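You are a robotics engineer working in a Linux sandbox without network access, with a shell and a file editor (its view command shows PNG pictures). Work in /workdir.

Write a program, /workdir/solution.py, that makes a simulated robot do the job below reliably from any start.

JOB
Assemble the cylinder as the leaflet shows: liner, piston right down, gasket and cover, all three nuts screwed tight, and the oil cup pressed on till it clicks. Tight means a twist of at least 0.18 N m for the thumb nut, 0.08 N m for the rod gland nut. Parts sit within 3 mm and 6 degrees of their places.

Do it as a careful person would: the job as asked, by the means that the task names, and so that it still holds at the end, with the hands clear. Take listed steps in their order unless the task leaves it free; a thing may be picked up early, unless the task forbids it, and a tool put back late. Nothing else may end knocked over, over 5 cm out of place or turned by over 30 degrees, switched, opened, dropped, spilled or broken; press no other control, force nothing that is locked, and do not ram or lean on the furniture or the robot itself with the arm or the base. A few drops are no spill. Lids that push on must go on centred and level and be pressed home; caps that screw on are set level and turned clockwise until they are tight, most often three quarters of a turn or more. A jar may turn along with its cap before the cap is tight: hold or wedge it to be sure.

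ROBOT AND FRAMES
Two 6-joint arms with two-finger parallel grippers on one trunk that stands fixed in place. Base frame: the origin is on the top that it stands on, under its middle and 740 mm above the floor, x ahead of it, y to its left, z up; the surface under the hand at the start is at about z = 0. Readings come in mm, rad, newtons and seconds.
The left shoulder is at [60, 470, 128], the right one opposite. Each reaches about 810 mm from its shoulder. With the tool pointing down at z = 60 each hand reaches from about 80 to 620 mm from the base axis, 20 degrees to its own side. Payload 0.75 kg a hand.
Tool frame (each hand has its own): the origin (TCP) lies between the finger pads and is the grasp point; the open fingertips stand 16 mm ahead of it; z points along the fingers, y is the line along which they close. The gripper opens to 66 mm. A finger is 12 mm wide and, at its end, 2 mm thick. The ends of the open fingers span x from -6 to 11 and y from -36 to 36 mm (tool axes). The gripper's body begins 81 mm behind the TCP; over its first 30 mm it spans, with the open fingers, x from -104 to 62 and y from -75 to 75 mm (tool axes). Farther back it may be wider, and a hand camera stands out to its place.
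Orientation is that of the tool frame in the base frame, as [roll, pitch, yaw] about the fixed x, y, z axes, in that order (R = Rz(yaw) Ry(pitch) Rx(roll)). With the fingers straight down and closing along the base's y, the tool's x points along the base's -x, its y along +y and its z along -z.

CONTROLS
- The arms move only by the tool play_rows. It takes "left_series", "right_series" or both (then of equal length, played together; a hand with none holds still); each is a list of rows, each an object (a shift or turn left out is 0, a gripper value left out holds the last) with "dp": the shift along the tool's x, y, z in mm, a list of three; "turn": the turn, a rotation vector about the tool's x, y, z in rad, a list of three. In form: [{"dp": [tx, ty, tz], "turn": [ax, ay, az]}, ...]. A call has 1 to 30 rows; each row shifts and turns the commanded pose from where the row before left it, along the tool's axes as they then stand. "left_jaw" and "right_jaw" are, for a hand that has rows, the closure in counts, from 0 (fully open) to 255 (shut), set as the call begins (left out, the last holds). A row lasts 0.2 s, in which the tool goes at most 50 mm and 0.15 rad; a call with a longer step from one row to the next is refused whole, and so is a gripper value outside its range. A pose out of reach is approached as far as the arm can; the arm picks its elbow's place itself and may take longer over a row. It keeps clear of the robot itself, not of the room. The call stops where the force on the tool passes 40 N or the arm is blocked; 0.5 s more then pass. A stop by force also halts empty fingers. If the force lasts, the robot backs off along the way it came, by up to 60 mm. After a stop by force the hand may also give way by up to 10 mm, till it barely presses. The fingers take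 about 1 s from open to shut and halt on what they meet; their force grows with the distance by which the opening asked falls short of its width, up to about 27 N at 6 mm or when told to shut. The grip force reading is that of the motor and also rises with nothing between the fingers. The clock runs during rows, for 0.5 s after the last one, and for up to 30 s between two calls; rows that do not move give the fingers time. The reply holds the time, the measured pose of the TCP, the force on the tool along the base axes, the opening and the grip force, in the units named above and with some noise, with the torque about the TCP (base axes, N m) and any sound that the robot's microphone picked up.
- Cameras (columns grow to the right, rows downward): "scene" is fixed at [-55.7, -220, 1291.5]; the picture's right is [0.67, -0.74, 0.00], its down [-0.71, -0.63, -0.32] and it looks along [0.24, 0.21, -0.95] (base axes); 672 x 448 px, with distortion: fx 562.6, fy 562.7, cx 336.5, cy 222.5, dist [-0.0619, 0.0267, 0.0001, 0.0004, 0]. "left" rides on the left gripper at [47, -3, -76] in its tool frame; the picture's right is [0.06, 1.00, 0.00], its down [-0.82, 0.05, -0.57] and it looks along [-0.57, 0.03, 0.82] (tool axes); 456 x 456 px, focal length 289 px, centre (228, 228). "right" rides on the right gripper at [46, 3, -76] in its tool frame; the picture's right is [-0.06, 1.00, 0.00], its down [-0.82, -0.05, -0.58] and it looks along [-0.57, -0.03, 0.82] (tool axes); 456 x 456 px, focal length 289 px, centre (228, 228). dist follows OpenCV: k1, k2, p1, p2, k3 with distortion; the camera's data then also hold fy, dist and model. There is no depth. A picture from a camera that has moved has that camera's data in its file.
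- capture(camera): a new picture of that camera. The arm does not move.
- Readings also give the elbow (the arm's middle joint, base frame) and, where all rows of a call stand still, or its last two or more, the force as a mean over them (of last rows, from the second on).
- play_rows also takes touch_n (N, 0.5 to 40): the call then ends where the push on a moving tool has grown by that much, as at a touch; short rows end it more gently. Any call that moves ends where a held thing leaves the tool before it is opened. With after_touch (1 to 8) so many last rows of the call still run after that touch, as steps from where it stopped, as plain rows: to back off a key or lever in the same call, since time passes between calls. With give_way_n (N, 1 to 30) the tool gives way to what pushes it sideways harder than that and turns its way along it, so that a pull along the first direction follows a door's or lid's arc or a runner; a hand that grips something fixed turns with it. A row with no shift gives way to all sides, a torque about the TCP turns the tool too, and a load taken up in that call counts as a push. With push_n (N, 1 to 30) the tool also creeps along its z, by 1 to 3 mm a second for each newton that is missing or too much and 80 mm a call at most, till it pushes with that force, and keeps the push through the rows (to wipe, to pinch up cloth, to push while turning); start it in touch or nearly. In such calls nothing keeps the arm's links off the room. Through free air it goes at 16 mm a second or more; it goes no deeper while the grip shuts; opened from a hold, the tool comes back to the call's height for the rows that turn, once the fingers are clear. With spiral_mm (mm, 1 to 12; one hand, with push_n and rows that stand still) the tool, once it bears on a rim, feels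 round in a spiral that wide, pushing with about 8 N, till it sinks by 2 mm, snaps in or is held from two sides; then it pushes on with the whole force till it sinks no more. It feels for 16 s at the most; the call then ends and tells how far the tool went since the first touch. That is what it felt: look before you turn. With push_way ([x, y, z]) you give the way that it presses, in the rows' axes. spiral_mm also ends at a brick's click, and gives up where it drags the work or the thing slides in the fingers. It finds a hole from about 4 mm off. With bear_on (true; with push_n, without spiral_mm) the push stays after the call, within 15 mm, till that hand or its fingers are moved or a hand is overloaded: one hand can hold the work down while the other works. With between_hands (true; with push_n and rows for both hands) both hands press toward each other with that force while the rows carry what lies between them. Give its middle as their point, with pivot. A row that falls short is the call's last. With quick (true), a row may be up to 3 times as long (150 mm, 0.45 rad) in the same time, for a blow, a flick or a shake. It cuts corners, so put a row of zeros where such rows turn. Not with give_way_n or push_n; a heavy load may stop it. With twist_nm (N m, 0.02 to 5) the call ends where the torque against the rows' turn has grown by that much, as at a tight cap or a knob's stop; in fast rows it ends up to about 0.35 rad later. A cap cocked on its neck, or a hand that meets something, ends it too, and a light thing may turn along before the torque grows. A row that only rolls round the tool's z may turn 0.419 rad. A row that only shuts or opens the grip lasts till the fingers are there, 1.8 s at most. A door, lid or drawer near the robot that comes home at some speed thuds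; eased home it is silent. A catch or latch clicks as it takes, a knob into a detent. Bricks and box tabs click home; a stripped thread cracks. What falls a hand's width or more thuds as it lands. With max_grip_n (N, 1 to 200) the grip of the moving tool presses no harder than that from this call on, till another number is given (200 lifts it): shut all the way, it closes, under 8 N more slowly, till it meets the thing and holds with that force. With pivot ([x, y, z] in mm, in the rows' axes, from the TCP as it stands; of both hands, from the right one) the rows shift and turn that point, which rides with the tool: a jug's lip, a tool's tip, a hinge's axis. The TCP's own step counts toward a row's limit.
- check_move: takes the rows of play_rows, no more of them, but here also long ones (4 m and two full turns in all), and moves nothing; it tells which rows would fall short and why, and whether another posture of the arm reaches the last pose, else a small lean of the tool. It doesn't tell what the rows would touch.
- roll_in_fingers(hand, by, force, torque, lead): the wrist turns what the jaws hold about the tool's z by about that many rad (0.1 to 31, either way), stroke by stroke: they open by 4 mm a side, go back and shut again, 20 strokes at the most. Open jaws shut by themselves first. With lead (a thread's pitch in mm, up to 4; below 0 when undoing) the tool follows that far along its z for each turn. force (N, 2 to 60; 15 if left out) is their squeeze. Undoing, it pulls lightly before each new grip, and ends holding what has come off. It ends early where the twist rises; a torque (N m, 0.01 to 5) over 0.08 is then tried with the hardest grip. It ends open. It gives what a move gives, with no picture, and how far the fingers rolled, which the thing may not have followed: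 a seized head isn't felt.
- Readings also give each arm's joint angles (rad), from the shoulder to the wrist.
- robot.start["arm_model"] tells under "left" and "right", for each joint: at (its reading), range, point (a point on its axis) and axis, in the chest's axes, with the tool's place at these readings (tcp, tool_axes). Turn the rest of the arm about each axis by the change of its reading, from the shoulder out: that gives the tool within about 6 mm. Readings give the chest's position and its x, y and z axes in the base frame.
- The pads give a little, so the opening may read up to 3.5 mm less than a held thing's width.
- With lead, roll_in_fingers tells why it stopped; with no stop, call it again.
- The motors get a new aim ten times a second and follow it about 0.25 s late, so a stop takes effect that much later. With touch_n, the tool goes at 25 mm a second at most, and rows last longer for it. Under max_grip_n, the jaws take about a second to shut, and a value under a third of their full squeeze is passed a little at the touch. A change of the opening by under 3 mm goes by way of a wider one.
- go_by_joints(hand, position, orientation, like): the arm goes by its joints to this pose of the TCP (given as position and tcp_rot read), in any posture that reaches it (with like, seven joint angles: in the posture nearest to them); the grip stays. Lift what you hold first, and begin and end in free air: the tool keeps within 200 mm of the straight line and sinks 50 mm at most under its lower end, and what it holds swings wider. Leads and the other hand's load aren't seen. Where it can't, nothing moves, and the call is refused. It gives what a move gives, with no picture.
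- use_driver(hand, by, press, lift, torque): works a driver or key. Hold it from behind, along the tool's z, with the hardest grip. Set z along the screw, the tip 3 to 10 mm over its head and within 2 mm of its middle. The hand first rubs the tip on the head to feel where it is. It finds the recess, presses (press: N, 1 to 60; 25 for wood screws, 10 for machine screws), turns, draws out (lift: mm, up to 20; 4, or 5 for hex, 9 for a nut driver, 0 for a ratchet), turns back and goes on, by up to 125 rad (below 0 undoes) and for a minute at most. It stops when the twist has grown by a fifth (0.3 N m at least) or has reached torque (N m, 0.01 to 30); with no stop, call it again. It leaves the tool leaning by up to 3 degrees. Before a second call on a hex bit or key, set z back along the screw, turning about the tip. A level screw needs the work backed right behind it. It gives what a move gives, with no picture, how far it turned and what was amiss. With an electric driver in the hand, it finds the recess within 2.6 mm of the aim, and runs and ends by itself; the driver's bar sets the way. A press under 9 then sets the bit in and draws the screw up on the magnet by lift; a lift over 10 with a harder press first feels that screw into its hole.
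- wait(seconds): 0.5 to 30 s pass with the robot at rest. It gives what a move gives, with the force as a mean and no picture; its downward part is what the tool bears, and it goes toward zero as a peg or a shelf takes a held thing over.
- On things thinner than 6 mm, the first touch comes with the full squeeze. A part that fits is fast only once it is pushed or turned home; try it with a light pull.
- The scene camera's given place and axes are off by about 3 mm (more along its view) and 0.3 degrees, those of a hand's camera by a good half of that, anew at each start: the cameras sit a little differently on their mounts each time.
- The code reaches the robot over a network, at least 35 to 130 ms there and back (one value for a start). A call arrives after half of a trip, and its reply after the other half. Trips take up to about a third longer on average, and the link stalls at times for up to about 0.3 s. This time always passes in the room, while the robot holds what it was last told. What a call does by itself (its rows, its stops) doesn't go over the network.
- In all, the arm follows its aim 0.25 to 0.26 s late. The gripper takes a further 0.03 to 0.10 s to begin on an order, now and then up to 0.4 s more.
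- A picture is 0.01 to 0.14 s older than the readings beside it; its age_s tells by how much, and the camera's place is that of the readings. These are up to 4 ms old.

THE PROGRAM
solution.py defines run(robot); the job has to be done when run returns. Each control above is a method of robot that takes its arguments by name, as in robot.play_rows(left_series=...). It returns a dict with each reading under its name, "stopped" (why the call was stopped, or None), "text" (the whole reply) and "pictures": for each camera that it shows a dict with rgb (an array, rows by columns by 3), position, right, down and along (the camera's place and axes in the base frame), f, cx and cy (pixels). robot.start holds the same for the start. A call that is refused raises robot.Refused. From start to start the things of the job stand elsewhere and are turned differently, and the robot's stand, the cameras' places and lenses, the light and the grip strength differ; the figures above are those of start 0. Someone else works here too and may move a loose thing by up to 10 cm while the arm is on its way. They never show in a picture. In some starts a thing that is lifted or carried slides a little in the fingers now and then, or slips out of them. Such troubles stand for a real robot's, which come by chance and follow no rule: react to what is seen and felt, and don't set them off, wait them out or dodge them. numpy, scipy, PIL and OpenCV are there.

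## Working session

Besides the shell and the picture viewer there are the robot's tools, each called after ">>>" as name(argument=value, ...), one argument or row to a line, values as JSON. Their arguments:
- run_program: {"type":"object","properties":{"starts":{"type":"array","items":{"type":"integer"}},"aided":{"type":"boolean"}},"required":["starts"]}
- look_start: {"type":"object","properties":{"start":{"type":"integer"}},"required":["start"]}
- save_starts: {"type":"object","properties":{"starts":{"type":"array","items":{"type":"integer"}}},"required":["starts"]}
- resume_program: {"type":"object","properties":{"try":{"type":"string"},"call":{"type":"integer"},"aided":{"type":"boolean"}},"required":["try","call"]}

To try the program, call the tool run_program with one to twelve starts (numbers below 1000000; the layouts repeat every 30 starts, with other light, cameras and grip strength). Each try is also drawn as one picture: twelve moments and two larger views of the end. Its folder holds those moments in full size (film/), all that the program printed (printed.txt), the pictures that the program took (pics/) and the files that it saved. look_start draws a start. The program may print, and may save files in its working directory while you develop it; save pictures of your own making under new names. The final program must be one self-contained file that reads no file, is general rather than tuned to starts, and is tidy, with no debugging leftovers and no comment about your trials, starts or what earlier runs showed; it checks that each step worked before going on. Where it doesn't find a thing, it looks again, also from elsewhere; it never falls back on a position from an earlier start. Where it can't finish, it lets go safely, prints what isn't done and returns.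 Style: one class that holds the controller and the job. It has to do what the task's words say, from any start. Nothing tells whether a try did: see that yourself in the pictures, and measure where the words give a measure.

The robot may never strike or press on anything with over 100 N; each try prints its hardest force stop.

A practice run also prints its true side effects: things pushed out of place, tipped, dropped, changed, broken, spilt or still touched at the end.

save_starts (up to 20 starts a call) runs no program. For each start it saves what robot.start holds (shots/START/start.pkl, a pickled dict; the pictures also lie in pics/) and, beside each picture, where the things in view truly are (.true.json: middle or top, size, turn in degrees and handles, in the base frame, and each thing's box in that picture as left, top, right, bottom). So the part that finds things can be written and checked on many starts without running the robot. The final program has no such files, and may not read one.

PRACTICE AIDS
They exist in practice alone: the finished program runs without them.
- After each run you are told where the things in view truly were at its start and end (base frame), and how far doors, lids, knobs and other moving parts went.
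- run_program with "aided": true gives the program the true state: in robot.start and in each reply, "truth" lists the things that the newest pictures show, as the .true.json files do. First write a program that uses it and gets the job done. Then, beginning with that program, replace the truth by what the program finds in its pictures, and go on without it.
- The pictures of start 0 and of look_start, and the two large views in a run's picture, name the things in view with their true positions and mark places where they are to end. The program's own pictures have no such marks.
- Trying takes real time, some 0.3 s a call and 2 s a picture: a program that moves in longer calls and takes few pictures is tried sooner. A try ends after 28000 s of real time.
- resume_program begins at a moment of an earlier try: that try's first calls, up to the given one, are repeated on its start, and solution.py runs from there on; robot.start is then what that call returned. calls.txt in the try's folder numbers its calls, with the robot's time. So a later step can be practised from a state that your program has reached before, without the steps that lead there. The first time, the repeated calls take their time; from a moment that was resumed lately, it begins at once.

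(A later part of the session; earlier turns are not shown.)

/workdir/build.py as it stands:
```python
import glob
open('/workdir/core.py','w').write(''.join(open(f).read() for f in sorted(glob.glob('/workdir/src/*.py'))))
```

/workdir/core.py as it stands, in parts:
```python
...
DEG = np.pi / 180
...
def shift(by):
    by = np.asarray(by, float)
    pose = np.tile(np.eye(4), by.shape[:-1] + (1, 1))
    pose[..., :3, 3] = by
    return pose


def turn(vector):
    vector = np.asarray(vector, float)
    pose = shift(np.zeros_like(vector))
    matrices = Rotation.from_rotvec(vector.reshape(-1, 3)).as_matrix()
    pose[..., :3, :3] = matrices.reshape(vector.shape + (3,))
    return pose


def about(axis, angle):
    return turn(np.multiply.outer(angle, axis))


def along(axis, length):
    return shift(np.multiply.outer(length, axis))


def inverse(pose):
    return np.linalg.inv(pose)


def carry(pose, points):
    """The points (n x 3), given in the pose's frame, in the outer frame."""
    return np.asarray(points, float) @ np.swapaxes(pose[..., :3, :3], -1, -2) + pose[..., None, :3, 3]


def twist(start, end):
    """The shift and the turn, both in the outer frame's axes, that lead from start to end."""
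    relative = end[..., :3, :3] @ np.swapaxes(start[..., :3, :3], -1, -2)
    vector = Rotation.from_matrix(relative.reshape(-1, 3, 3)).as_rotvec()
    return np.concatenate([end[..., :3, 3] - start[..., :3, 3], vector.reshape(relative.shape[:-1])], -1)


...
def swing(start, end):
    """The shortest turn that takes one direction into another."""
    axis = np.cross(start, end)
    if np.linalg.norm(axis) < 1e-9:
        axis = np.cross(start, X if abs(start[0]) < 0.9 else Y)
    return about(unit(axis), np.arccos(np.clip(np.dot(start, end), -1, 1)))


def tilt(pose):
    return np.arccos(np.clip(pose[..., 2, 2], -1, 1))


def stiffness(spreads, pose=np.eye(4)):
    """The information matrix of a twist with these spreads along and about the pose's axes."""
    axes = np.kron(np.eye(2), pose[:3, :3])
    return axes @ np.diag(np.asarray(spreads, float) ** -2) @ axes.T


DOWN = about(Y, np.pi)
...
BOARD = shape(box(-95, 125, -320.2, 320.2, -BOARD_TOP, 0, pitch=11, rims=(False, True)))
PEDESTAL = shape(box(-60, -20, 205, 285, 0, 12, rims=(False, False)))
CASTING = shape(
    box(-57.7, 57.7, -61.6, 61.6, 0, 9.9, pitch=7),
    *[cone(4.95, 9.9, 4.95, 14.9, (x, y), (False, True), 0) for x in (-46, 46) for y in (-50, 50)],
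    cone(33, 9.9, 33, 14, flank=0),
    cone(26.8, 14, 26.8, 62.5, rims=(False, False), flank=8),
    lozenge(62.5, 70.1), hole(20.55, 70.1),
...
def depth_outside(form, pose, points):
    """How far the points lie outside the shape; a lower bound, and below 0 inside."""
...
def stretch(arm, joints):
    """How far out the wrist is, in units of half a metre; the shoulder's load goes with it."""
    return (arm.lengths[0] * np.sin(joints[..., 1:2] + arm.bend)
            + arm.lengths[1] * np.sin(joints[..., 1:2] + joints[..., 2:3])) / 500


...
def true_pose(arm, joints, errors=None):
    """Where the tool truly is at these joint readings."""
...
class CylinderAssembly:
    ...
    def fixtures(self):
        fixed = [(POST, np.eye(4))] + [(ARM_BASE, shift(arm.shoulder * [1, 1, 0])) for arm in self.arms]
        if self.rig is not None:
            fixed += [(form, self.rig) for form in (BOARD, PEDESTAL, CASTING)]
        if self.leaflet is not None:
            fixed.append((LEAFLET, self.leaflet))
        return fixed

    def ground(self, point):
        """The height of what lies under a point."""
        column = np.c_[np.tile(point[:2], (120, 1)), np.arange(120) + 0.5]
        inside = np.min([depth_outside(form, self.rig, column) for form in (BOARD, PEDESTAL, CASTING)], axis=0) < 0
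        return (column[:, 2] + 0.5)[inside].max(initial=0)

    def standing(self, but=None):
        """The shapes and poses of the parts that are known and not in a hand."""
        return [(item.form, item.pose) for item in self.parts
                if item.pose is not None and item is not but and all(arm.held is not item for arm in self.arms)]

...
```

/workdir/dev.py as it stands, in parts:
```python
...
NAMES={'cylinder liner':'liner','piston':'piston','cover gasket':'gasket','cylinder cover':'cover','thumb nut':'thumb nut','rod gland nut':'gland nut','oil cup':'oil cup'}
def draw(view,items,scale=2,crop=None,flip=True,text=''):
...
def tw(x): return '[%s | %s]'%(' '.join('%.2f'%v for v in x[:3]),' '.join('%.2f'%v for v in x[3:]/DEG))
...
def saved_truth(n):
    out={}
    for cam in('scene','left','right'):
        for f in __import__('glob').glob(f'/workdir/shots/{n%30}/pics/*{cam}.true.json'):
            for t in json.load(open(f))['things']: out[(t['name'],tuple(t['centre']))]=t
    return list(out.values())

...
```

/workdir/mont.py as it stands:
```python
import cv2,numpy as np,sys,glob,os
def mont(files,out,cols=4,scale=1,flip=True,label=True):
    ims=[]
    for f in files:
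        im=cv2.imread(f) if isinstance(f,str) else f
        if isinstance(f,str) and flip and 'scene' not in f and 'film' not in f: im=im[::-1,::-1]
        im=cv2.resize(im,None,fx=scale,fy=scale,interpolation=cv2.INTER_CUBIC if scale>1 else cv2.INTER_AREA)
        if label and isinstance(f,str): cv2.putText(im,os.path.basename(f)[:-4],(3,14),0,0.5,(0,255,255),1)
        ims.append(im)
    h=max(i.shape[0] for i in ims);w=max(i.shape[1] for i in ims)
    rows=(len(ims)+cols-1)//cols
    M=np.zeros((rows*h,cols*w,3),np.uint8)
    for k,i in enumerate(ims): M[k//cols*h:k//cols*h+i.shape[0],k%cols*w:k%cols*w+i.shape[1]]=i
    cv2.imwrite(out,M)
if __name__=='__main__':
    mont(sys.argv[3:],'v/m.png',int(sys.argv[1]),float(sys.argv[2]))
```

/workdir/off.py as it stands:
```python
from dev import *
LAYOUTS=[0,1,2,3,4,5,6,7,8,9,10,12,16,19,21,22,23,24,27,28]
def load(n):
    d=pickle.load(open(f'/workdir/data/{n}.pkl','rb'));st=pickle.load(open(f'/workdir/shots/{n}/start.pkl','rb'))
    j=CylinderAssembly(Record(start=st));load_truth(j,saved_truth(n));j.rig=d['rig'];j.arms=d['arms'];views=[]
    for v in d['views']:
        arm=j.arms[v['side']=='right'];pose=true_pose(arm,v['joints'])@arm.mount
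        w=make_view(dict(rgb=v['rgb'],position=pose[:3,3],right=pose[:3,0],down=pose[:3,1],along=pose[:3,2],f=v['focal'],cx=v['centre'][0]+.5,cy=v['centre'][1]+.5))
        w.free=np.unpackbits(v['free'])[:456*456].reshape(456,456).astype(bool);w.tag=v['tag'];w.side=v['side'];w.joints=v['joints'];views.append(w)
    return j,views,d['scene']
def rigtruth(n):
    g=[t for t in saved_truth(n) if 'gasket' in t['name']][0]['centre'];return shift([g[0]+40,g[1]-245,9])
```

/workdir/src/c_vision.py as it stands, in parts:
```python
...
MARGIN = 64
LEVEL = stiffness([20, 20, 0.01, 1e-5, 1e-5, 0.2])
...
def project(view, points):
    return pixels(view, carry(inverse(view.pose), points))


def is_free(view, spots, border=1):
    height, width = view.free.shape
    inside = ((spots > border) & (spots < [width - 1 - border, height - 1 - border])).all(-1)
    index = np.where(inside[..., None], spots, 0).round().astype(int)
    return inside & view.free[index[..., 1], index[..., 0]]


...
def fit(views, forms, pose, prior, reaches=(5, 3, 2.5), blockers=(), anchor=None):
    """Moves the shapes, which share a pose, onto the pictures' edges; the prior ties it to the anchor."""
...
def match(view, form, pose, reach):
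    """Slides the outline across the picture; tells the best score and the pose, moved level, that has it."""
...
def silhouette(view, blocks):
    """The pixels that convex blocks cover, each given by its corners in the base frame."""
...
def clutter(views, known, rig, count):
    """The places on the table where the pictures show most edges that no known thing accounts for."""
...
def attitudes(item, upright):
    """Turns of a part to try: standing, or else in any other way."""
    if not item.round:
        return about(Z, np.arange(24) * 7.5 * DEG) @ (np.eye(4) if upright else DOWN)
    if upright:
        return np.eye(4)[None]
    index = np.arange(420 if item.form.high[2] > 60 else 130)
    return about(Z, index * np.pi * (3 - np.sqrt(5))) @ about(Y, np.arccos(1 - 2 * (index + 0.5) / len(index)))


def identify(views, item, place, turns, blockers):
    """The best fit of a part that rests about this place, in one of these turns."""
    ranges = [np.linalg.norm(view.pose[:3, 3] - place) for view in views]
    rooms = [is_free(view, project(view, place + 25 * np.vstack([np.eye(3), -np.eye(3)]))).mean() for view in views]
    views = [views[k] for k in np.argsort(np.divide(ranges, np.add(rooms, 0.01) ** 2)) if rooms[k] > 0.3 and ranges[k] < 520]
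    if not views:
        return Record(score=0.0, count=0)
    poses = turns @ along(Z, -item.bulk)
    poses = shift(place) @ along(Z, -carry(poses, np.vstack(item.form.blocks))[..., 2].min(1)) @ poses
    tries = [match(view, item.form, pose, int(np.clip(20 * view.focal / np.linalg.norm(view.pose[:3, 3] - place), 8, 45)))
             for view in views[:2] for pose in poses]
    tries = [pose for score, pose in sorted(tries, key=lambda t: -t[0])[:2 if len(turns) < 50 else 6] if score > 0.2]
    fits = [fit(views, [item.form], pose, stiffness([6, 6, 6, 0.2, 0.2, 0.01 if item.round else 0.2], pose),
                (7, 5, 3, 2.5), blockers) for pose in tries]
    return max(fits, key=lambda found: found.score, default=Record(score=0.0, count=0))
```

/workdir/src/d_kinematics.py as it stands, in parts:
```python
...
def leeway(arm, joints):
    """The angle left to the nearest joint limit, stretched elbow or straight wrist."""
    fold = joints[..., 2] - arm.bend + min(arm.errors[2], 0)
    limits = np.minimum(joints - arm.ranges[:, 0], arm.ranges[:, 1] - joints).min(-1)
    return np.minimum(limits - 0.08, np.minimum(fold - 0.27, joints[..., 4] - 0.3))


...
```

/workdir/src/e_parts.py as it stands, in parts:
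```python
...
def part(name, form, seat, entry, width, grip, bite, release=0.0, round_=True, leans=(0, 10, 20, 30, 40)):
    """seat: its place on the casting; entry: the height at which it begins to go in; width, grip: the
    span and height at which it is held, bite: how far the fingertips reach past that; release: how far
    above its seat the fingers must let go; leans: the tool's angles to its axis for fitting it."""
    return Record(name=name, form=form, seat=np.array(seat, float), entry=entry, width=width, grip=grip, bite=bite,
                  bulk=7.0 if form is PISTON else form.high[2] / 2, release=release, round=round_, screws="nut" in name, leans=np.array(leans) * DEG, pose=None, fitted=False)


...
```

```bash
cd /workdir && python3 - <<'E'
p='src/c_vision.py';s=open(p).read()
s=s.replace("""        return about(Z, np.arange(24) * 7.5 * DEG) @ (np.eye(4) if upright else DOWN)
""","""        yaws = about(Z, np.arange(24) * 7.5 * DEG)
        return yaws if upright else np.concatenate([yaws, yaws @ DOWN])
""")
open(p,'w').write(s)
p='src/g_looking.py';s=open(p).read()
s+='''
    def settled(self, item, views, pose):
        """The part's fit, with the part set flat on the ground if it nearly stands so."""
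        height = self.ground(pose[:3, 3])
        if tilt(pose) < 6 * DEG and abs(pose[2, 3] - height) < 3.5:
            flat = shift([*pose[:2, 3], height]) @ swing(pose[:3, 2], Z) @ shift(-pose[:3, 3]) @ pose
            return fit(views, [item.form], flat, LEVEL, (4, 2.5), self.screens(item))
        return fit(views, [item.form], pose, loose(item, pose, 2), (4, 2.5), self.screens(item))

    def screens(self, item):
        """What may hide a part."""
        return [(CASTING, self.rig), *self.standing(item)]

    def locate(self, views, items):
        """Looks in the pictures for these parts, first as standing, then as lying or leaning."""
        for item in items:
            item.pose = None
        for upright, least in ((True, 0.76), (False, 0.68)):
            missing = {item.name: item for item in items if item.pose is None}.values()
            known = [thing for thing in self.fixtures() + self.standing() if thing[0] not in (BOARD, PEDESTAL)]
            places = clutter(views, known, self.rig, len(missing) + (6 if upright else 2)) if missing else []
            finds = [(identify(views, item, [*place[:2], self.ground(place)], attitudes(item, upright),
                               self.screens(item)), item.name) for place in places for item in missing]
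            for found, name in sorted(finds, key=lambda find: -find[0].score):
                for item in items:
                    if item.name == name and item.pose is None and found.score > least and found.count > 40 and all(
                            depth_outside(form, pose, carry(found.pose, item.form.edges[:, :3])).min() > 0
                            for form, pose in self.standing()):
                        item.pose = self.settled(item, views, found.pose).pose
                        item.seen = found.score

'''
open(p,'w').write(s)
p='src/c_vision.py';s=open(p).read()
s=s.replace("""fit(views, [item.form], pose, stiffness([6, 6, 6, 0.2, 0.2, 0.01 if item.round else 0.2], pose),
                (7, 5, 3, 2.5), blockers) for pose in tries]""","""fit(views, [item.form], pose, loose(item, pose, 6), (7, 5, 3, 2.5), blockers) for pose in tries]""")
s=s.replace("def identify(",'''def loose(item, pose, spread):
    """A prior that lets a part shift by about spread mm, and turn to match."""
    return stiffness(np.array([1, 1, 1, 0.033, 0.033, 1e-3 if item.round else 0.033]) * spread, pose)


def identify(''')
s=s.replace("    ranges = [np.linalg.norm(view.pose[:3, 3] - place) for view in views]","    place = np.array(place)\n    ranges = [np.linalg.norm(view.pose[:3, 3] - place) for view in views]")
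open(p,'w').write(s)
p='src/g_looking.py';s=open(p).read()
s=s.replace("if thing[0] not in (BOARD, PEDESTAL)]","if thing[0].high[2] > 0 and thing[0] is not PEDESTAL]")
open(p,'w').write(s)
E
python3 build.py; cat > t7.py <<'E'
from off import *
def report(j,truth):
    s=''
    for p in j.parts:
        if p.pose is None: s+=' %s:MISSING'%p.name[:3];continue
        c=carry(p.pose,[[0,0,p.form.high[2]/2]])[0];ts=[t for t in truth if NAMES.get(t['name'])==p.name];t=min(ts,key=lambda t:np.linalg.norm(t['centre']-c))
        e=np.linalg.norm(t['centre']-c);s+=' %s:%.2f'%(p.name[:3],p.seen)+(' E%.1f'%e if e>1.5 else '')+(' T%.0f/%d'%(tilt(p.pose)/DEG,t['tilt']) if t['tilt'] or tilt(p.pose)>.01 else '')
    return s
if __name__=='__main__':
  for n in map(int,sys.argv[1:]):
    j,views,sc=load(n);survey=[v for v in views if v.tag=='survey'];t=time.time()
    j.locate(survey,j.parts);print(n,report(j,saved_truth(n)),'%.0fs'%(time.time()-t),flush=True)
    pickle.dump([p.pose for p in j.parts],open(f'data/poses{n}.pkl','wb'))
E
export OMP_NUM_THREADS=1 OPENBLAS_NUM_THREADS=1; (python3 t7.py 0 1 2 3 4 5 6 7 8 9 > v/a.txt &  python3 t7.py 10 12 16 19 21 22 23 24 27 28 > v/b.txt; wait); cat v/a.txt v/b.txt
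```

```text
0  lin:0.87 pis:0.85 gas:0.92 cov:0.90 thu:0.84 thu:0.83 gla:0.90 oil:0.82 16s
1  lin:0.77 pis:0.80 gas:0.89 cov:0.78 T17/17 thu:0.79 thu:MISSING gla:0.87 oil:0.83 19s
2  lin:0.82 pis:0.82 gas:0.88 cov:0.80 thu:0.76 thu:0.75 gla:0.84 oil:0.80 18s
3  lin:0.83 pis:0.86 gas:0.91 cov:0.87 thu:0.81 thu:0.79 gla:0.84 oil:0.83 12s
4  lin:0.80 pis:0.81 gas:0.85 cov:0.86 thu:0.78 thu:0.75 gla:0.85 oil:0.83 18s
5  lin:0.70 T180/0 pis:0.70 gas:MISSING cov:MISSING thu:0.79 thu:0.75 gla:0.83 oil:0.80 68s
6  lin:MISSING pis:0.85 gas:0.90 cov:0.84 thu:0.80 thu:0.76 gla:0.89 oil:0.85 18s
7  lin:0.83 pis:0.83 gas:0.82 cov:0.85 thu:0.81 thu:0.80 gla:MISSING oil:0.84 18s
8  lin:0.85 pis:0.85 gas:0.91 cov:0.88 thu:0.82 thu:0.80 gla:0.87 oil:0.84 13s
9  lin:0.80 pis:0.84 gas:0.86 cov:0.87 E17.7 T169/11 thu:0.82 thu:0.79 E3.2 T13/0 gla:0.89 oil:0.84 15s
10  lin:0.84 pis:0.85 gas:0.86 cov:0.83 T7/8 thu:0.81 thu:0.79 gla:0.79 T26/25 oil:0.79 T148/149 27s
12  lin:0.83 pis:0.84 gas:0.91 cov:0.87 thu:0.81 thu:0.75 gla:0.87 oil:0.84 18s
16  lin:0.86 pis:0.86 gas:0.91 cov:0.87 thu:0.83 thu:0.77 gla:0.89 oil:MISSING 20s
19  lin:0.83 pis:0.88 gas:0.91 cov:0.89 thu:0.84 thu:0.80 gla:0.89 oil:0.83 14s
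21  lin:0.86 pis:0.79 T59/59 gas:0.91 cov:0.85 T8/8 thu:0.81 thu:0.78 gla:0.89 oil:0.83 24s
22  lin:0.83 pis:0.80 T54/54 gas:0.85 cov:0.85 thu:0.83 thu:0.80 E3.2 T12/0 gla:0.86 oil:0.87 27s
23  lin:0.86 pis:0.85 gas:0.92 cov:0.87 T13/14 thu:0.85 thu:0.82 gla:0.90 oil:MISSING 16s
24  lin:0.87 pis:0.88 gas:0.91 cov:0.89 thu:0.82 thu:0.81 gla:MISSING oil:0.77 E1.6 T149/149 27s
27  lin:0.78 pis:0.86 gas:0.89 cov:0.82 thu:0.80 thu:0.76 gla:0.85 oil:0.81 20s
28  lin:MISSING pis:0.76 T61/62 gas:0.82 cov:0.83 T11/12 thu:0.80 thu:0.80 gla:0.85 oil:0.84 34s
```

```bash
cd /workdir && cat > t8.py <<'E'
from off import *
import mont
j,views,sc=load(5);ims=[draw(v,[(CASTING,j.rig),(BOARD,j.rig)],1.4) for v in views[7:10]]
print(j.arms[0].errors[:8]/DEG,j.arms[0].errors[8:])
for n,name in ((1,'thumb'),(6,'liner'),(28,'liner'),(7,'gland'),(24,'gland'),(16,'oil'),(23,'oil')):
    j,views,sc=load(n);survey=[v for v in views if v.tag=='survey'];truth=[p.truth for p in j.parts if name in p.name]
    for p,q in zip(j.parts,pickle.load(open(f'data/poses{n}.pkl','rb'))): p.pose=q
    it=[p for p in j.parts if p.pose is None][0]
    known=[t for t in j.fixtures()+j.standing() if t[0].high[2]>0 and t[0] is not PEDESTAL]
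    seeds=clutter(survey,known,j.rig,8);print(n,name,[t['centre'] for t in truth],[tuple(int(x) for x in s[:2]) for s in seeds])
    for t in truth:
        pl=np.array([*t['centre'][:2],0.]);pl[2]=j.ground(pl)
        for up in(True,False):
            f=identify(survey,it,pl,attitudes(it,up),j.screens(it));print('    ',up,'%.2f'%f.score,f.count,'T%.0f'%(tilt(f.pose)/DEG) if f.count else '',carry(f.pose,[[0,0,it.form.high[2]/2]])[0]-t['centre'] if f.count else '')
mont.mont(ims,'v/m.png',3,1)
E
python3 t8.py
```

```text
[-0.92  0.2  -0.36  2.79  1.94 -0.6  -0.84  0.53] [ 1.78 -0.19  5.81  4.81 -1.18 -0.   -0.    0.19  1.06 -0.59  0.   -0.    0.  ]
1 thumb [[146.0, -194.0, 22.0], [113.0, -272.0, 22.0]] [(117, -273), (63, 12), (171, 198), (159, -189), (54, -51), (279, -126), (246, -36), (231, -147)]
     True 0.79 443 T1 [ 0.19 -0.03 -0.47]
     False 0.80 437 T1 [ 0.23 -0.   -0.49]
     True 0.00 0  
     False 0.46 251 T68 [ 5.78  4.15 -0.13]
6 liner [[279.0, 70.0, 37.0]] [(285, 93), (69, -48), (318, 204), (72, 27), (294, -219), (717, -297), (330, -333), (447, -327)]
     True 0.83 634 T0 [ 0.06  0.25 -0.08]
     False 0.83 634 T0 [ 0.06  0.25 -0.08]
28 liner [[205.0, 205.0, 37.0]] [(225, 210), (54, 48), (213, 360), (168, 270), (228, -27), (195, -177), (378, 354), (378, 180)]
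     True 0.81 664 T0 [0.19 0.33 0.14]
     False 0.82 665 T0 [0.19 0.33 0.16]
7 gland [[318.0, -44.0, 13.0]] [(318, -42), (60, -21), (171, 348), (204, -90), (171, 285), (54, 42), (225, -213), (306, 138)]
     True 0.55 284 T20 [ 1.74  0.84 -7.14]
     False 0.61 251 T53 [-4.51 -7.93  2.25]
24 gland [[323.0, -61.0, 12.0]] [(324, -63), (60, 3), (168, 354), (162, 270), (165, 186), (276, 396), (315, 231), (219, -150)]
     True 0.72 246 T15 [-0.17 -0.29 -0.03]
     False 0.62 232 T127 [-1.47 -2.87 -6.3 ]
16 oil [[381.0, -155.0, 9.0]] [(375, -162), (60, 33), (219, 300), (222, -78), (243, -168), (237, 135), (321, 348), (222, 243)]
     True 0.52 157 T16 [-10.09   2.46   8.83]
     False 0.63 146 T49 [ 8.82 -1.13 -0.41]
23 oil [[334.0, -286.0, 9.0]] [(330, -285), (60, 27), (168, 201), (213, -183), (147, 111), (348, 78), (228, 72), (177, -12)]
     True 0.53 237 T6 [-5.67 -4.93  6.42]
     False 0.60 242 T125 [ 1.31 -3.01  0.36]
```

View /workdir/v/m.png

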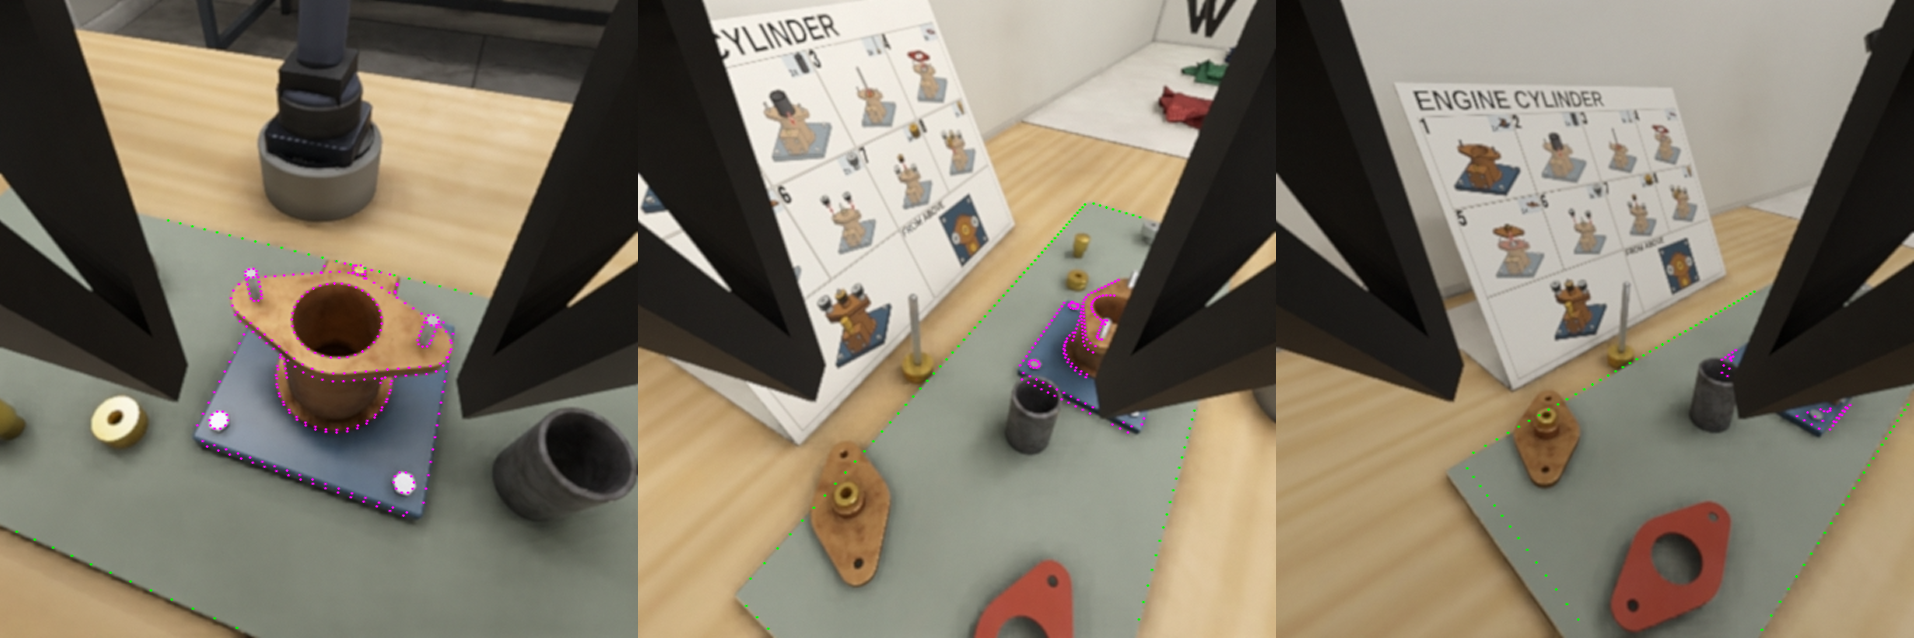

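```bash
cd /workdir && python3 - <<'E'
from off import *
for n in (5,7,24,22):
    j,views,sc=load(n);arm=j.arms[0]
    for v in views:
        if v.side=='left' and v.tag=='survey':
            f=fit([v],[CASTING,BOARD],j.rig,stiffness([10]*3+[.05]*3),(16,10,6,3,2.5))
            print(n,v.joints/DEG,stretch(arm,v.joints)*500,true_pose(arm,v.joints)[:3,3],'%.2f %d'%(f.score,f.count),tw(twist(j.rig,f.pose)))
print(arm.ranges/DEG)
E
tail -8 runs/021_start5/calls.txt | cut -c1-300
```

```text
5 [ 70.89 -16.41 116.98   0.62  68.94  -4.29] [267.28] [158.89 189.83 183.32] 0.80 422 [0.33 -0.33 0.51 | 0.09 0.08 -0.05]
5 [81.77 11.07 89.8  -1.66 78.51 80.7 ] [410.68] [126.81  71.65 157.48] 0.80 363 [-0.22 0.04 -0.59 | 0.03 0.01 0.03]
5 [ 66.79  14.04  85.31  -3.79  78.41 -98.33] [426.57] [245.28  82.56 159.23] 0.80 342 [0.07 0.28 0.22 | 0.07 0.05 0.00]
5 [ 49.32 -37.77 118.81  -0.25  86.48 -10.87] [159.62] [191.61 321.53 255.63] 0.78 247 [-1.30 0.72 1.63 | 0.13 -0.20 -0.12]
5 [ 34.18 -69.19 135.45   1.86  89.68 -10.01] [15.3] [133.55 412.53 230.95] 0.73 146 [2.15 12.68 -2.91 | 0.82 0.67 0.68]
7 [ 70.57 -15.68 117.42   0.72  68.02  -4.59] [270.01] [163.86 176.23 176.59] 0.81 423 [0.02 0.00 0.01 | -0.01 0.07 -0.01]
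7 [ 63.66  13.92  85.51   3.29  81.18 -93.49] [426.01] [240.74  79.02 156.28] 0.80 331 [-0.09 0.07 -0.19 | -0.02 -0.07 0.07]
7 [77.85  9.14 92.54  4.93 79.39 84.97] [400.3] [128.24  73.01 154.72] 0.77 363 [-0.03 -0.14 0.04 | -0.04 0.01 0.02]
7 [ 42.9  -37.76 120.     7.47  87.54  -9.03] [160.62] [192.37 319.09 247.01] 0.82 230 [0.09 0.17 0.01 | 0.05 0.01 -0.03]
7 [   9.44  -21.53  109.23   14.41   97.32 -102.12] [245.08] [278.83 387.4  245.48] 0.80 462 [0.07 -0.06 0.04 | -0.05 -0.10 0.03]
24 [ 70.92 -15.06 116.6    0.55  68.47  -3.99] [273.52] [157.66 179.34 175.27] 0.86 402 [0.06 -0.02 0.03 | 0.00 0.03 0.04]
24 [79.63  9.81 90.89  1.03 79.06 76.7 ] [404.63] [128.59  70.28 156.33] 0.86 365 [0.03 0.13 0.29 | 0.05 -0.00 0.03]
24 [ 65.34  12.11  87.84  -0.78  80.31 -87.29] [416.72] [236.29  95.19 156.06] 0.88 351 [-0.08 -0.20 -0.38 | -0.14 -0.01 0.03]
24 [ 56.86 -37.37 119.41  -2.02  86.29   9.23] [162.35] [174.81 304.19 248.37] 0.83 206 [-0.04 0.02 -0.03 | 0.21 0.11 0.03]
24 [ 10.74 -27.44 113.71  10.94  94.75 -95.73] [213.99] [258.92 395.62 245.55] 0.84 509 [-0.07 -0.14 -0.13 | -0.05 0.07 -0.02]
22 [68.29  5.1  94.29  0.88 70.51 -7.12] [381.9] [208.62  80.26 175.14] 0.86 404 [0.09 0.09 0.01 | 0.01 0.11 -0.04]
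22 [76.23 32.92 55.69  1.07 92.02 74.27] [512.93] [175.2  -29.28 153.84] 0.84 364 [0.01 0.11 0.36 | 0.03 -0.04 0.03]
22 [ 64.44  34.    53.77  -0.79  93.21 -71.83] [516.88] [281.85   8.   154.42] 0.86 372 [-0.08 -0.24 -0.48 | -0.11 -0.05 0.06]
22 [ 51.95 -16.29 103.74   1.77  82.25 -10.37] [272.64] [243.16 221.95 249.23] 0.84 222 [-0.12 0.20 0.14 | 0.03 -0.14 -0.05]
22 [ 65.46 -63.97 146.41 -13.17  65.39  21.57] [53.8] [161.27 340.06 189.21] 0.70 120 [-0.38 -3.28 11.14 | -6.21 -7.62 -0.50]
[[-175.  175.]
 [-104.   70.]
 [   2.  178.]
 [-175.  175.]
 [-105.  126.]
 [-175.  175.]]
18 45.9 s capture
19 52.8 s play_rows
20 53.8 s play_rows
21 53.9 s capture
22 59.0 s play_rows
23 59.0 s capture
24 61.6 s play_rows
25 61.7 s capture
```

```bash
cd /workdir && python3 - <<'E'
p='src/d_kinematics.py';s=open(p).read()
s=s.replace('''    """The angle left to the nearest joint limit, stretched elbow or straight wrist."""''','''    """The angle left to a joint limit, a straight elbow or wrist, or a shoulder so unloaded that it has play."""''')
s=s.replace("return np.minimum(limits - 0.08, np.minimum(fold - 0.27, joints[..., 4] - 0.3))","return np.min([limits - 0.08, fold - 0.27, joints[..., 4] - 0.3, 1.5 * (stretch(arm, joints)[..., 0] - 0.25)], axis=0)")
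open(p,'w').write(s)
p='src/c_vision.py';s=open(p).read()
a=s.index("def identify(")
s=s[:a]+'''def evidence(found):
    return (found.score - 0.5) * found.count


def showing(views, place):
    """The views that show a place, the best first."""
    ranges = np.array([np.linalg.norm(view.pose[:3, 3] - place) for view in views])
    rooms = np.array([is_free(view, project(view, place + 20 * np.vstack([np.eye(3), -np.eye(3)]))).mean()
                      for view in views])
    return [views[k] for k in np.argsort(ranges / (rooms + 0.01) ** 2) if rooms[k] > 0.3 and ranges[k] < 520][:6]


def identify(views, item, place, turns, blockers):
    """The best fit of a part that rests about this place, in one of these turns."""
    views = showing(views, np.add(place, 15 * Z))
    poses = turns @ along(Z, -item.bulk)
    poses = shift(place) @ along(Z, -carry(poses, np.vstack(item.form.blocks))[..., 2].min(1)) @ poses
    fits = [Record(score=0.0, count=0)]
    for view in views[:3]:
        reach = (14 + item.bulk * 0.8) * view.focal / np.linalg.norm(view.pose[:3, 3] - place)
        tries = sorted((match(view, item.form, pose, int(min(reach, MARGIN))) for pose in poses), key=lambda t: -t[0])
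        fits += [fit(views, [item.form], pose, loose(item, pose, 6), (7, 4, 2.5), blockers)
                 for score, pose in tries[:1 + len(turns) // 40] if score > 0.17]
    return max(fits, key=evidence)
'''
s=s.replace("""        return yaws if upright else np.concatenate([yaws, yaws @ DOWN])
""","""        return yaws if upright else (yaws[:, None] @ turn([0 * X, 0.2 * X, -0.2 * X, 0.2 * Y, -0.2 * Y, np.pi * Y])).reshape(-1, 4, 4)
""")
open(p,'w').write(s)
p='src/g_looking.py';s=open(p).read()
a=s.index("    def settled(");b=s.index("    def screens(")
s=s[:a]+'''    def settled(self, item, views, pose):
        """The part's best fit near a pose; it is taken to stand flat on the ground unless it plainly doesn't."""
        middle = along(Z, item.bulk)
        place = (pose @ middle)[:3, 3]
        views, screens = showing(views, place), self.screens(item)
        nudges = turn(np.array([0 * X, X, -X, Y, -Y]) * min(0.2, 6 / item.form.high[2]))
        best = max((fit(views, [item.form], start, loose(item, start, 4), (5, 3, 2.5), screens)
                    for start in pose @ middle @ nudges @ inverse(middle)), key=evidence)
        if tilt(pose) < 20 * DEG:
            flat = shift([*place[:2], self.ground(place)]) @ swing(pose[:3, 2], Z) @ shift(-pose[:3, 3]) @ pose
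            flat = fit(views, [item.form], flat, LEVEL, (5, 3, 2.5), screens)
            if flat.score > best.score - 0.03:
                return flat
        return best

'''+s[b:]
s=s.replace("for found, name in sorted(finds, key=lambda find: -find[0].score):","for found, name in sorted(finds, key=lambda find: -evidence(find[0])):")
s=s.replace("""                        item.pose = self.settled(item, views, found.pose).pose
                        item.seen = found.score
""","""                        found = self.settled(item, views, found.pose)
                        item.pose, item.seen = found.pose, found.score
                        break
""").replace("((True, 0.76), (False, 0.68))","((True, 0.73), (False, 0.7))")
open(p,'w').write(s)
p='t7.py';s=open(p).read()
s=s.replace("survey=[v for v in views if v.tag=='survey']","survey=[v for v in views if (v.tag=='survey' or os.environ.get('CLOSE')) and v.joints[1]>-1]").replace("from off import *","from off import *\nimport os")
open(p,'w').write(s)
E
python3 build.py; export OMP_NUM_THREADS=1 OPENBLAS_NUM_THREADS=1; (python3 t7.py 1 2 4 5 6 7 9 10 16 21 22 23 24 28 > v/a.txt &  CLOSE=1 python3 t7.py 1 7 9 10 16 21 22 23 24 28 > v/b.txt; wait); cat v/a.txt; echo; cat v/b.txt
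```

```text
1  lin:0.73 pis:0.79 gas:0.89 cov:0.78 T17/17 thu:0.79 thu:0.73 gla:0.88 oil:0.83 25s
2  lin:0.82 pis:0.81 gas:0.89 cov:0.83 thu:0.75 thu:0.76 gla:0.84 oil:0.79 24s
4  lin:0.80 pis:0.78 gas:0.90 cov:0.86 thu:0.75 thu:0.77 gla:0.86 oil:0.84 24s
5  lin:0.75 pis:0.76 gas:0.87 cov:0.81 thu:0.75 thu:0.78 gla:0.83 oil:0.79 22s
6  lin:0.82 pis:0.84 gas:0.90 cov:0.84 thu:0.80 thu:0.76 gla:0.88 oil:0.85 21s
7  lin:0.83 pis:0.82 gas:0.90 cov:0.85 thu:0.82 thu:0.81 gla:MISSING oil:0.84 28s
9  lin:0.79 pis:0.83 gas:0.91 cov:0.84 T12/11 thu:0.82 thu:0.78 gla:0.89 oil:0.84 28s
10  lin:0.85 pis:0.85 gas:0.91 cov:0.83 T7/8 thu:0.79 thu:0.80 gla:0.81 T26/25 oil:0.79 E1.7 T147/149 40s
16  lin:0.86 pis:0.87 gas:0.91 cov:0.87 thu:0.83 thu:0.77 gla:0.89 oil:MISSING 31s
21  lin:0.86 pis:0.79 T59/59 gas:0.91 cov:0.85 T8/8 thu:0.79 thu:0.80 gla:0.90 oil:0.82 45s
22  lin:0.83 pis:0.79 T54/54 gas:0.89 cov:0.84 thu:0.83 thu:0.80 E3.2 T12/0 gla:0.86 oil:0.86 45s
23  lin:0.86 pis:0.85 gas:0.92 cov:0.88 T13/14 thu:0.83 thu:0.85 gla:0.90 oil:MISSING 28s
24  lin:0.87 pis:0.87 gas:0.91 cov:0.89 thu:0.82 thu:0.82 gla:0.85 T23/23 oil:0.76 E1.7 T147/149 39s
28  lin:0.81 pis:0.78 T61/62 gas:0.89 cov:0.83 T11/12 thu:0.81 thu:0.77 E153.8 T2/0 gla:MISSING oil:0.83 53s

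1  lin:0.73 pis:0.79 gas:0.89 cov:0.79 T17/17 thu:0.79 thu:0.73 gla:0.88 oil:0.83 37s
7  lin:0.83 pis:0.82 gas:0.90 cov:0.85 thu:0.83 thu:0.81 gla:0.81 T31/31 oil:0.83 30s
9  lin:0.80 pis:0.83 gas:0.91 cov:0.83 T11/11 thu:0.82 thu:0.78 gla:0.88 oil:0.84 31s
10  lin:0.85 pis:0.84 gas:0.91 cov:0.83 T7/8 thu:0.79 thu:0.80 gla:0.86 T24/25 oil:0.82 E1.8 T149/149 43s
16  lin:0.86 pis:0.87 gas:0.91 cov:0.87 thu:0.83 thu:0.77 gla:0.85 oil:0.71 T86/88 33s
21  lin:0.86 pis:0.78 T59/59 gas:0.91 cov:0.83 T8/8 thu:0.79 thu:0.80 gla:0.90 oil:0.82 41s
22  lin:0.83 pis:0.77 T54/54 gas:0.89 cov:0.85 thu:0.83 thu:0.80 E3.2 T12/0 gla:0.86 oil:0.86 48s
23  lin:0.87 pis:0.85 gas:0.92 cov:0.86 T14/14 thu:0.83 thu:0.85 gla:0.90 oil:0.72 T88/88 35s
24  lin:0.87 pis:0.87 gas:0.91 cov:0.89 thu:0.82 thu:0.83 gla:0.81 T24/23 oil:0.75 E2.3 T149/149 45s
28  lin:0.81 pis:0.77 T62/62 gas:0.89 cov:0.83 T12/12 thu:0.81 thu:0.77 E153.8 T2/0 gla:MISSING oil:0.83 55s
```

```bash
cd /workdir && cat > t8.py <<'E'
from off import *
import mont
ims=[]
def crop(v,it,pose,r=26,plain=False):
    c=carry(pose,[[0,0,it.form.high[2]/2]])[0];rr=int(r*v.focal/np.linalg.norm(v.pose[:3,3]-c))
    im=draw(v,[] if plain else [(it.form,pose)],6,(c,rr));return cv2.resize(im,(300,300))
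for n,k in ((16,7),(23,7),(10,7),(24,7)):
    j,views,sc=load(n);P=pickle.load(open(f'data/poses{n}.pkl','rb'))
    for v in showing(views,P[k][:3,3])[:2]: ims+=[crop(v,j.parts[k],P[k],plain=True),crop(v,j.parts[k],P[k])]
j,views,sc=load(22);P=pickle.load(open(f'data/poses22.pkl','rb'))
for v in showing(views,P[5][:3,3])[:4]: ims+=[crop(v,j.parts[5],P[5])]
j,views,sc=load(28)
for v in showing(views,np.array([180,-179,20]))[:4]: ims+=[crop(v,j.parts[5],shift([180,-179,9]))]
mont.mont(ims,'v/m.png',8,.8)
st={}
for n in LAYOUTS:
    j,views,sc=load(n)
    for p in j.parts:
        if p.truth['tilt']: continue
        c=[]
        for v in showing(views,p.pose[:3,3])[:3]:
            m=(silhouette(v,[carry(p.pose,b) for b in p.form.blocks])>0)&v.free;c.append(v.rgb[m].astype(float))
        c=np.vstack(c);st.setdefault(p.name,[]).append(np.median((c[:,0]-c[:,2])/(c[:,0]+c[:,2]+20)))
for k,v in st.items(): print(k,np.sort(v)[[0,1,len(v)//2,-2,-1]])
E
python3 t8.py
```

```text
Traceback (most recent call last):
  File "/workdir/t8.py", line 9, in <module>
    for v in showing(views,P[k][:3,3])[:2]: ims+=[crop(v,j.parts[k],P[k],plain=True),crop(v,j.parts[k],P[k])]
                           ~~~~^^^^^^
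TypeError: 'NoneType' object is not subscriptable
```

View /workdir/v/m.png

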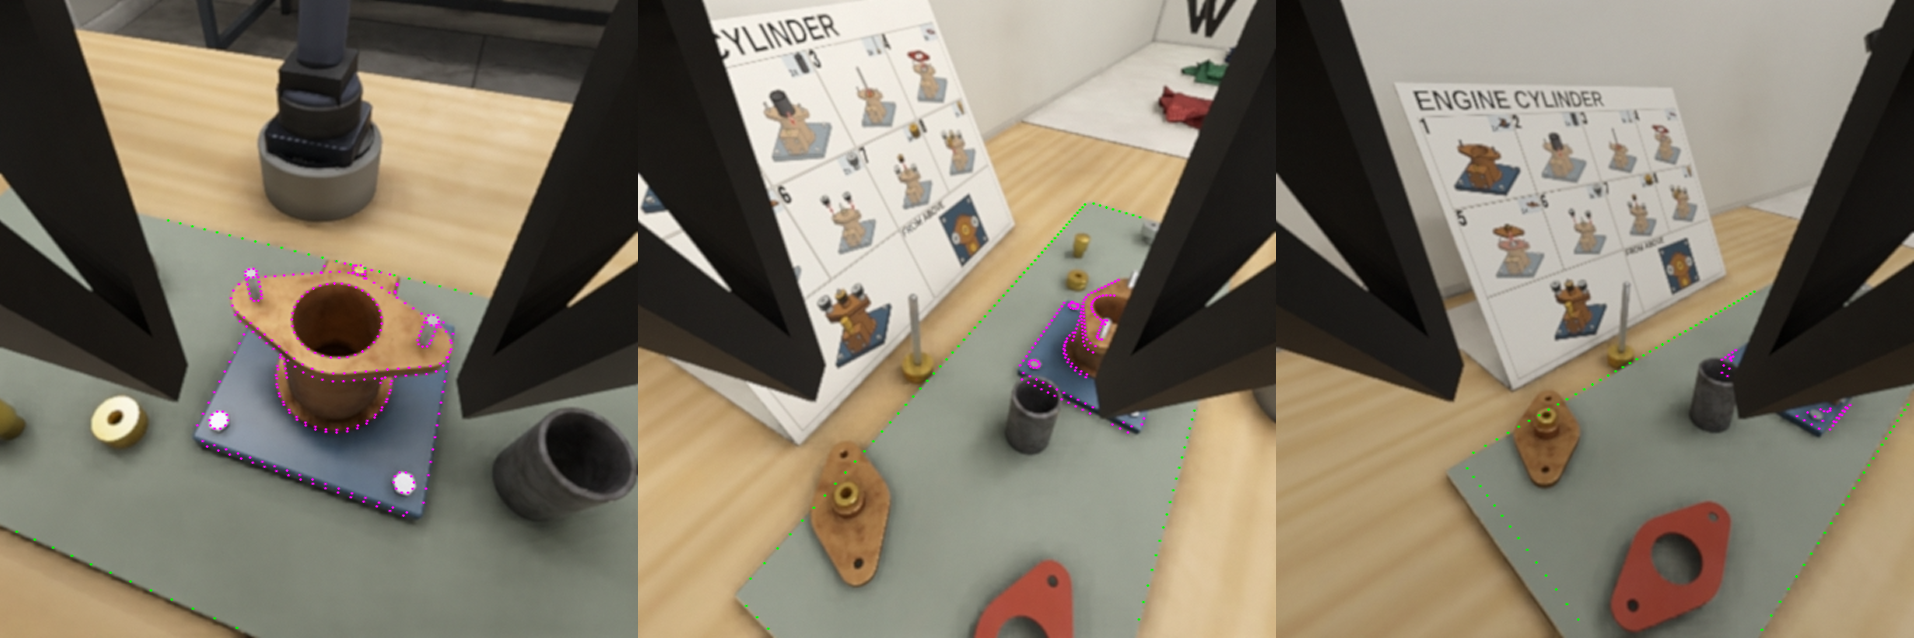

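```bash
cd /workdir && export OMP_NUM_THREADS=1 OPENBLAS_NUM_THREADS=1; (CLOSE=1 python3 t7.py 16 & CLOSE=1 python3 t7.py 23; wait); python3 t8.py
```

```text
16  lin:0.86 pis:0.87 gas:0.91 cov:0.87 thu:0.83 thu:0.77 gla:0.85 oil:0.71 T86/88 35s
23  lin:0.87 pis:0.85 gas:0.92 cov:0.86 T14/14 thu:0.83 thu:0.85 gla:0.90 oil:0.72 T88/88 37s
liner [0.01 0.03 0.07 0.1  0.1 ]
piston [0.17 0.18 0.22 0.41 0.42]
gasket [0.37 0.39 0.42 0.45 0.45]
cover [0.29 0.31 0.36 0.38 0.4 ]
thumb nut [-0.01  0.    0.04  0.1   0.1 ]
gland nut [0.35 0.36 0.4  0.45 0.45]
oil cup [0.27 0.29 0.35 0.46 0.47]
```

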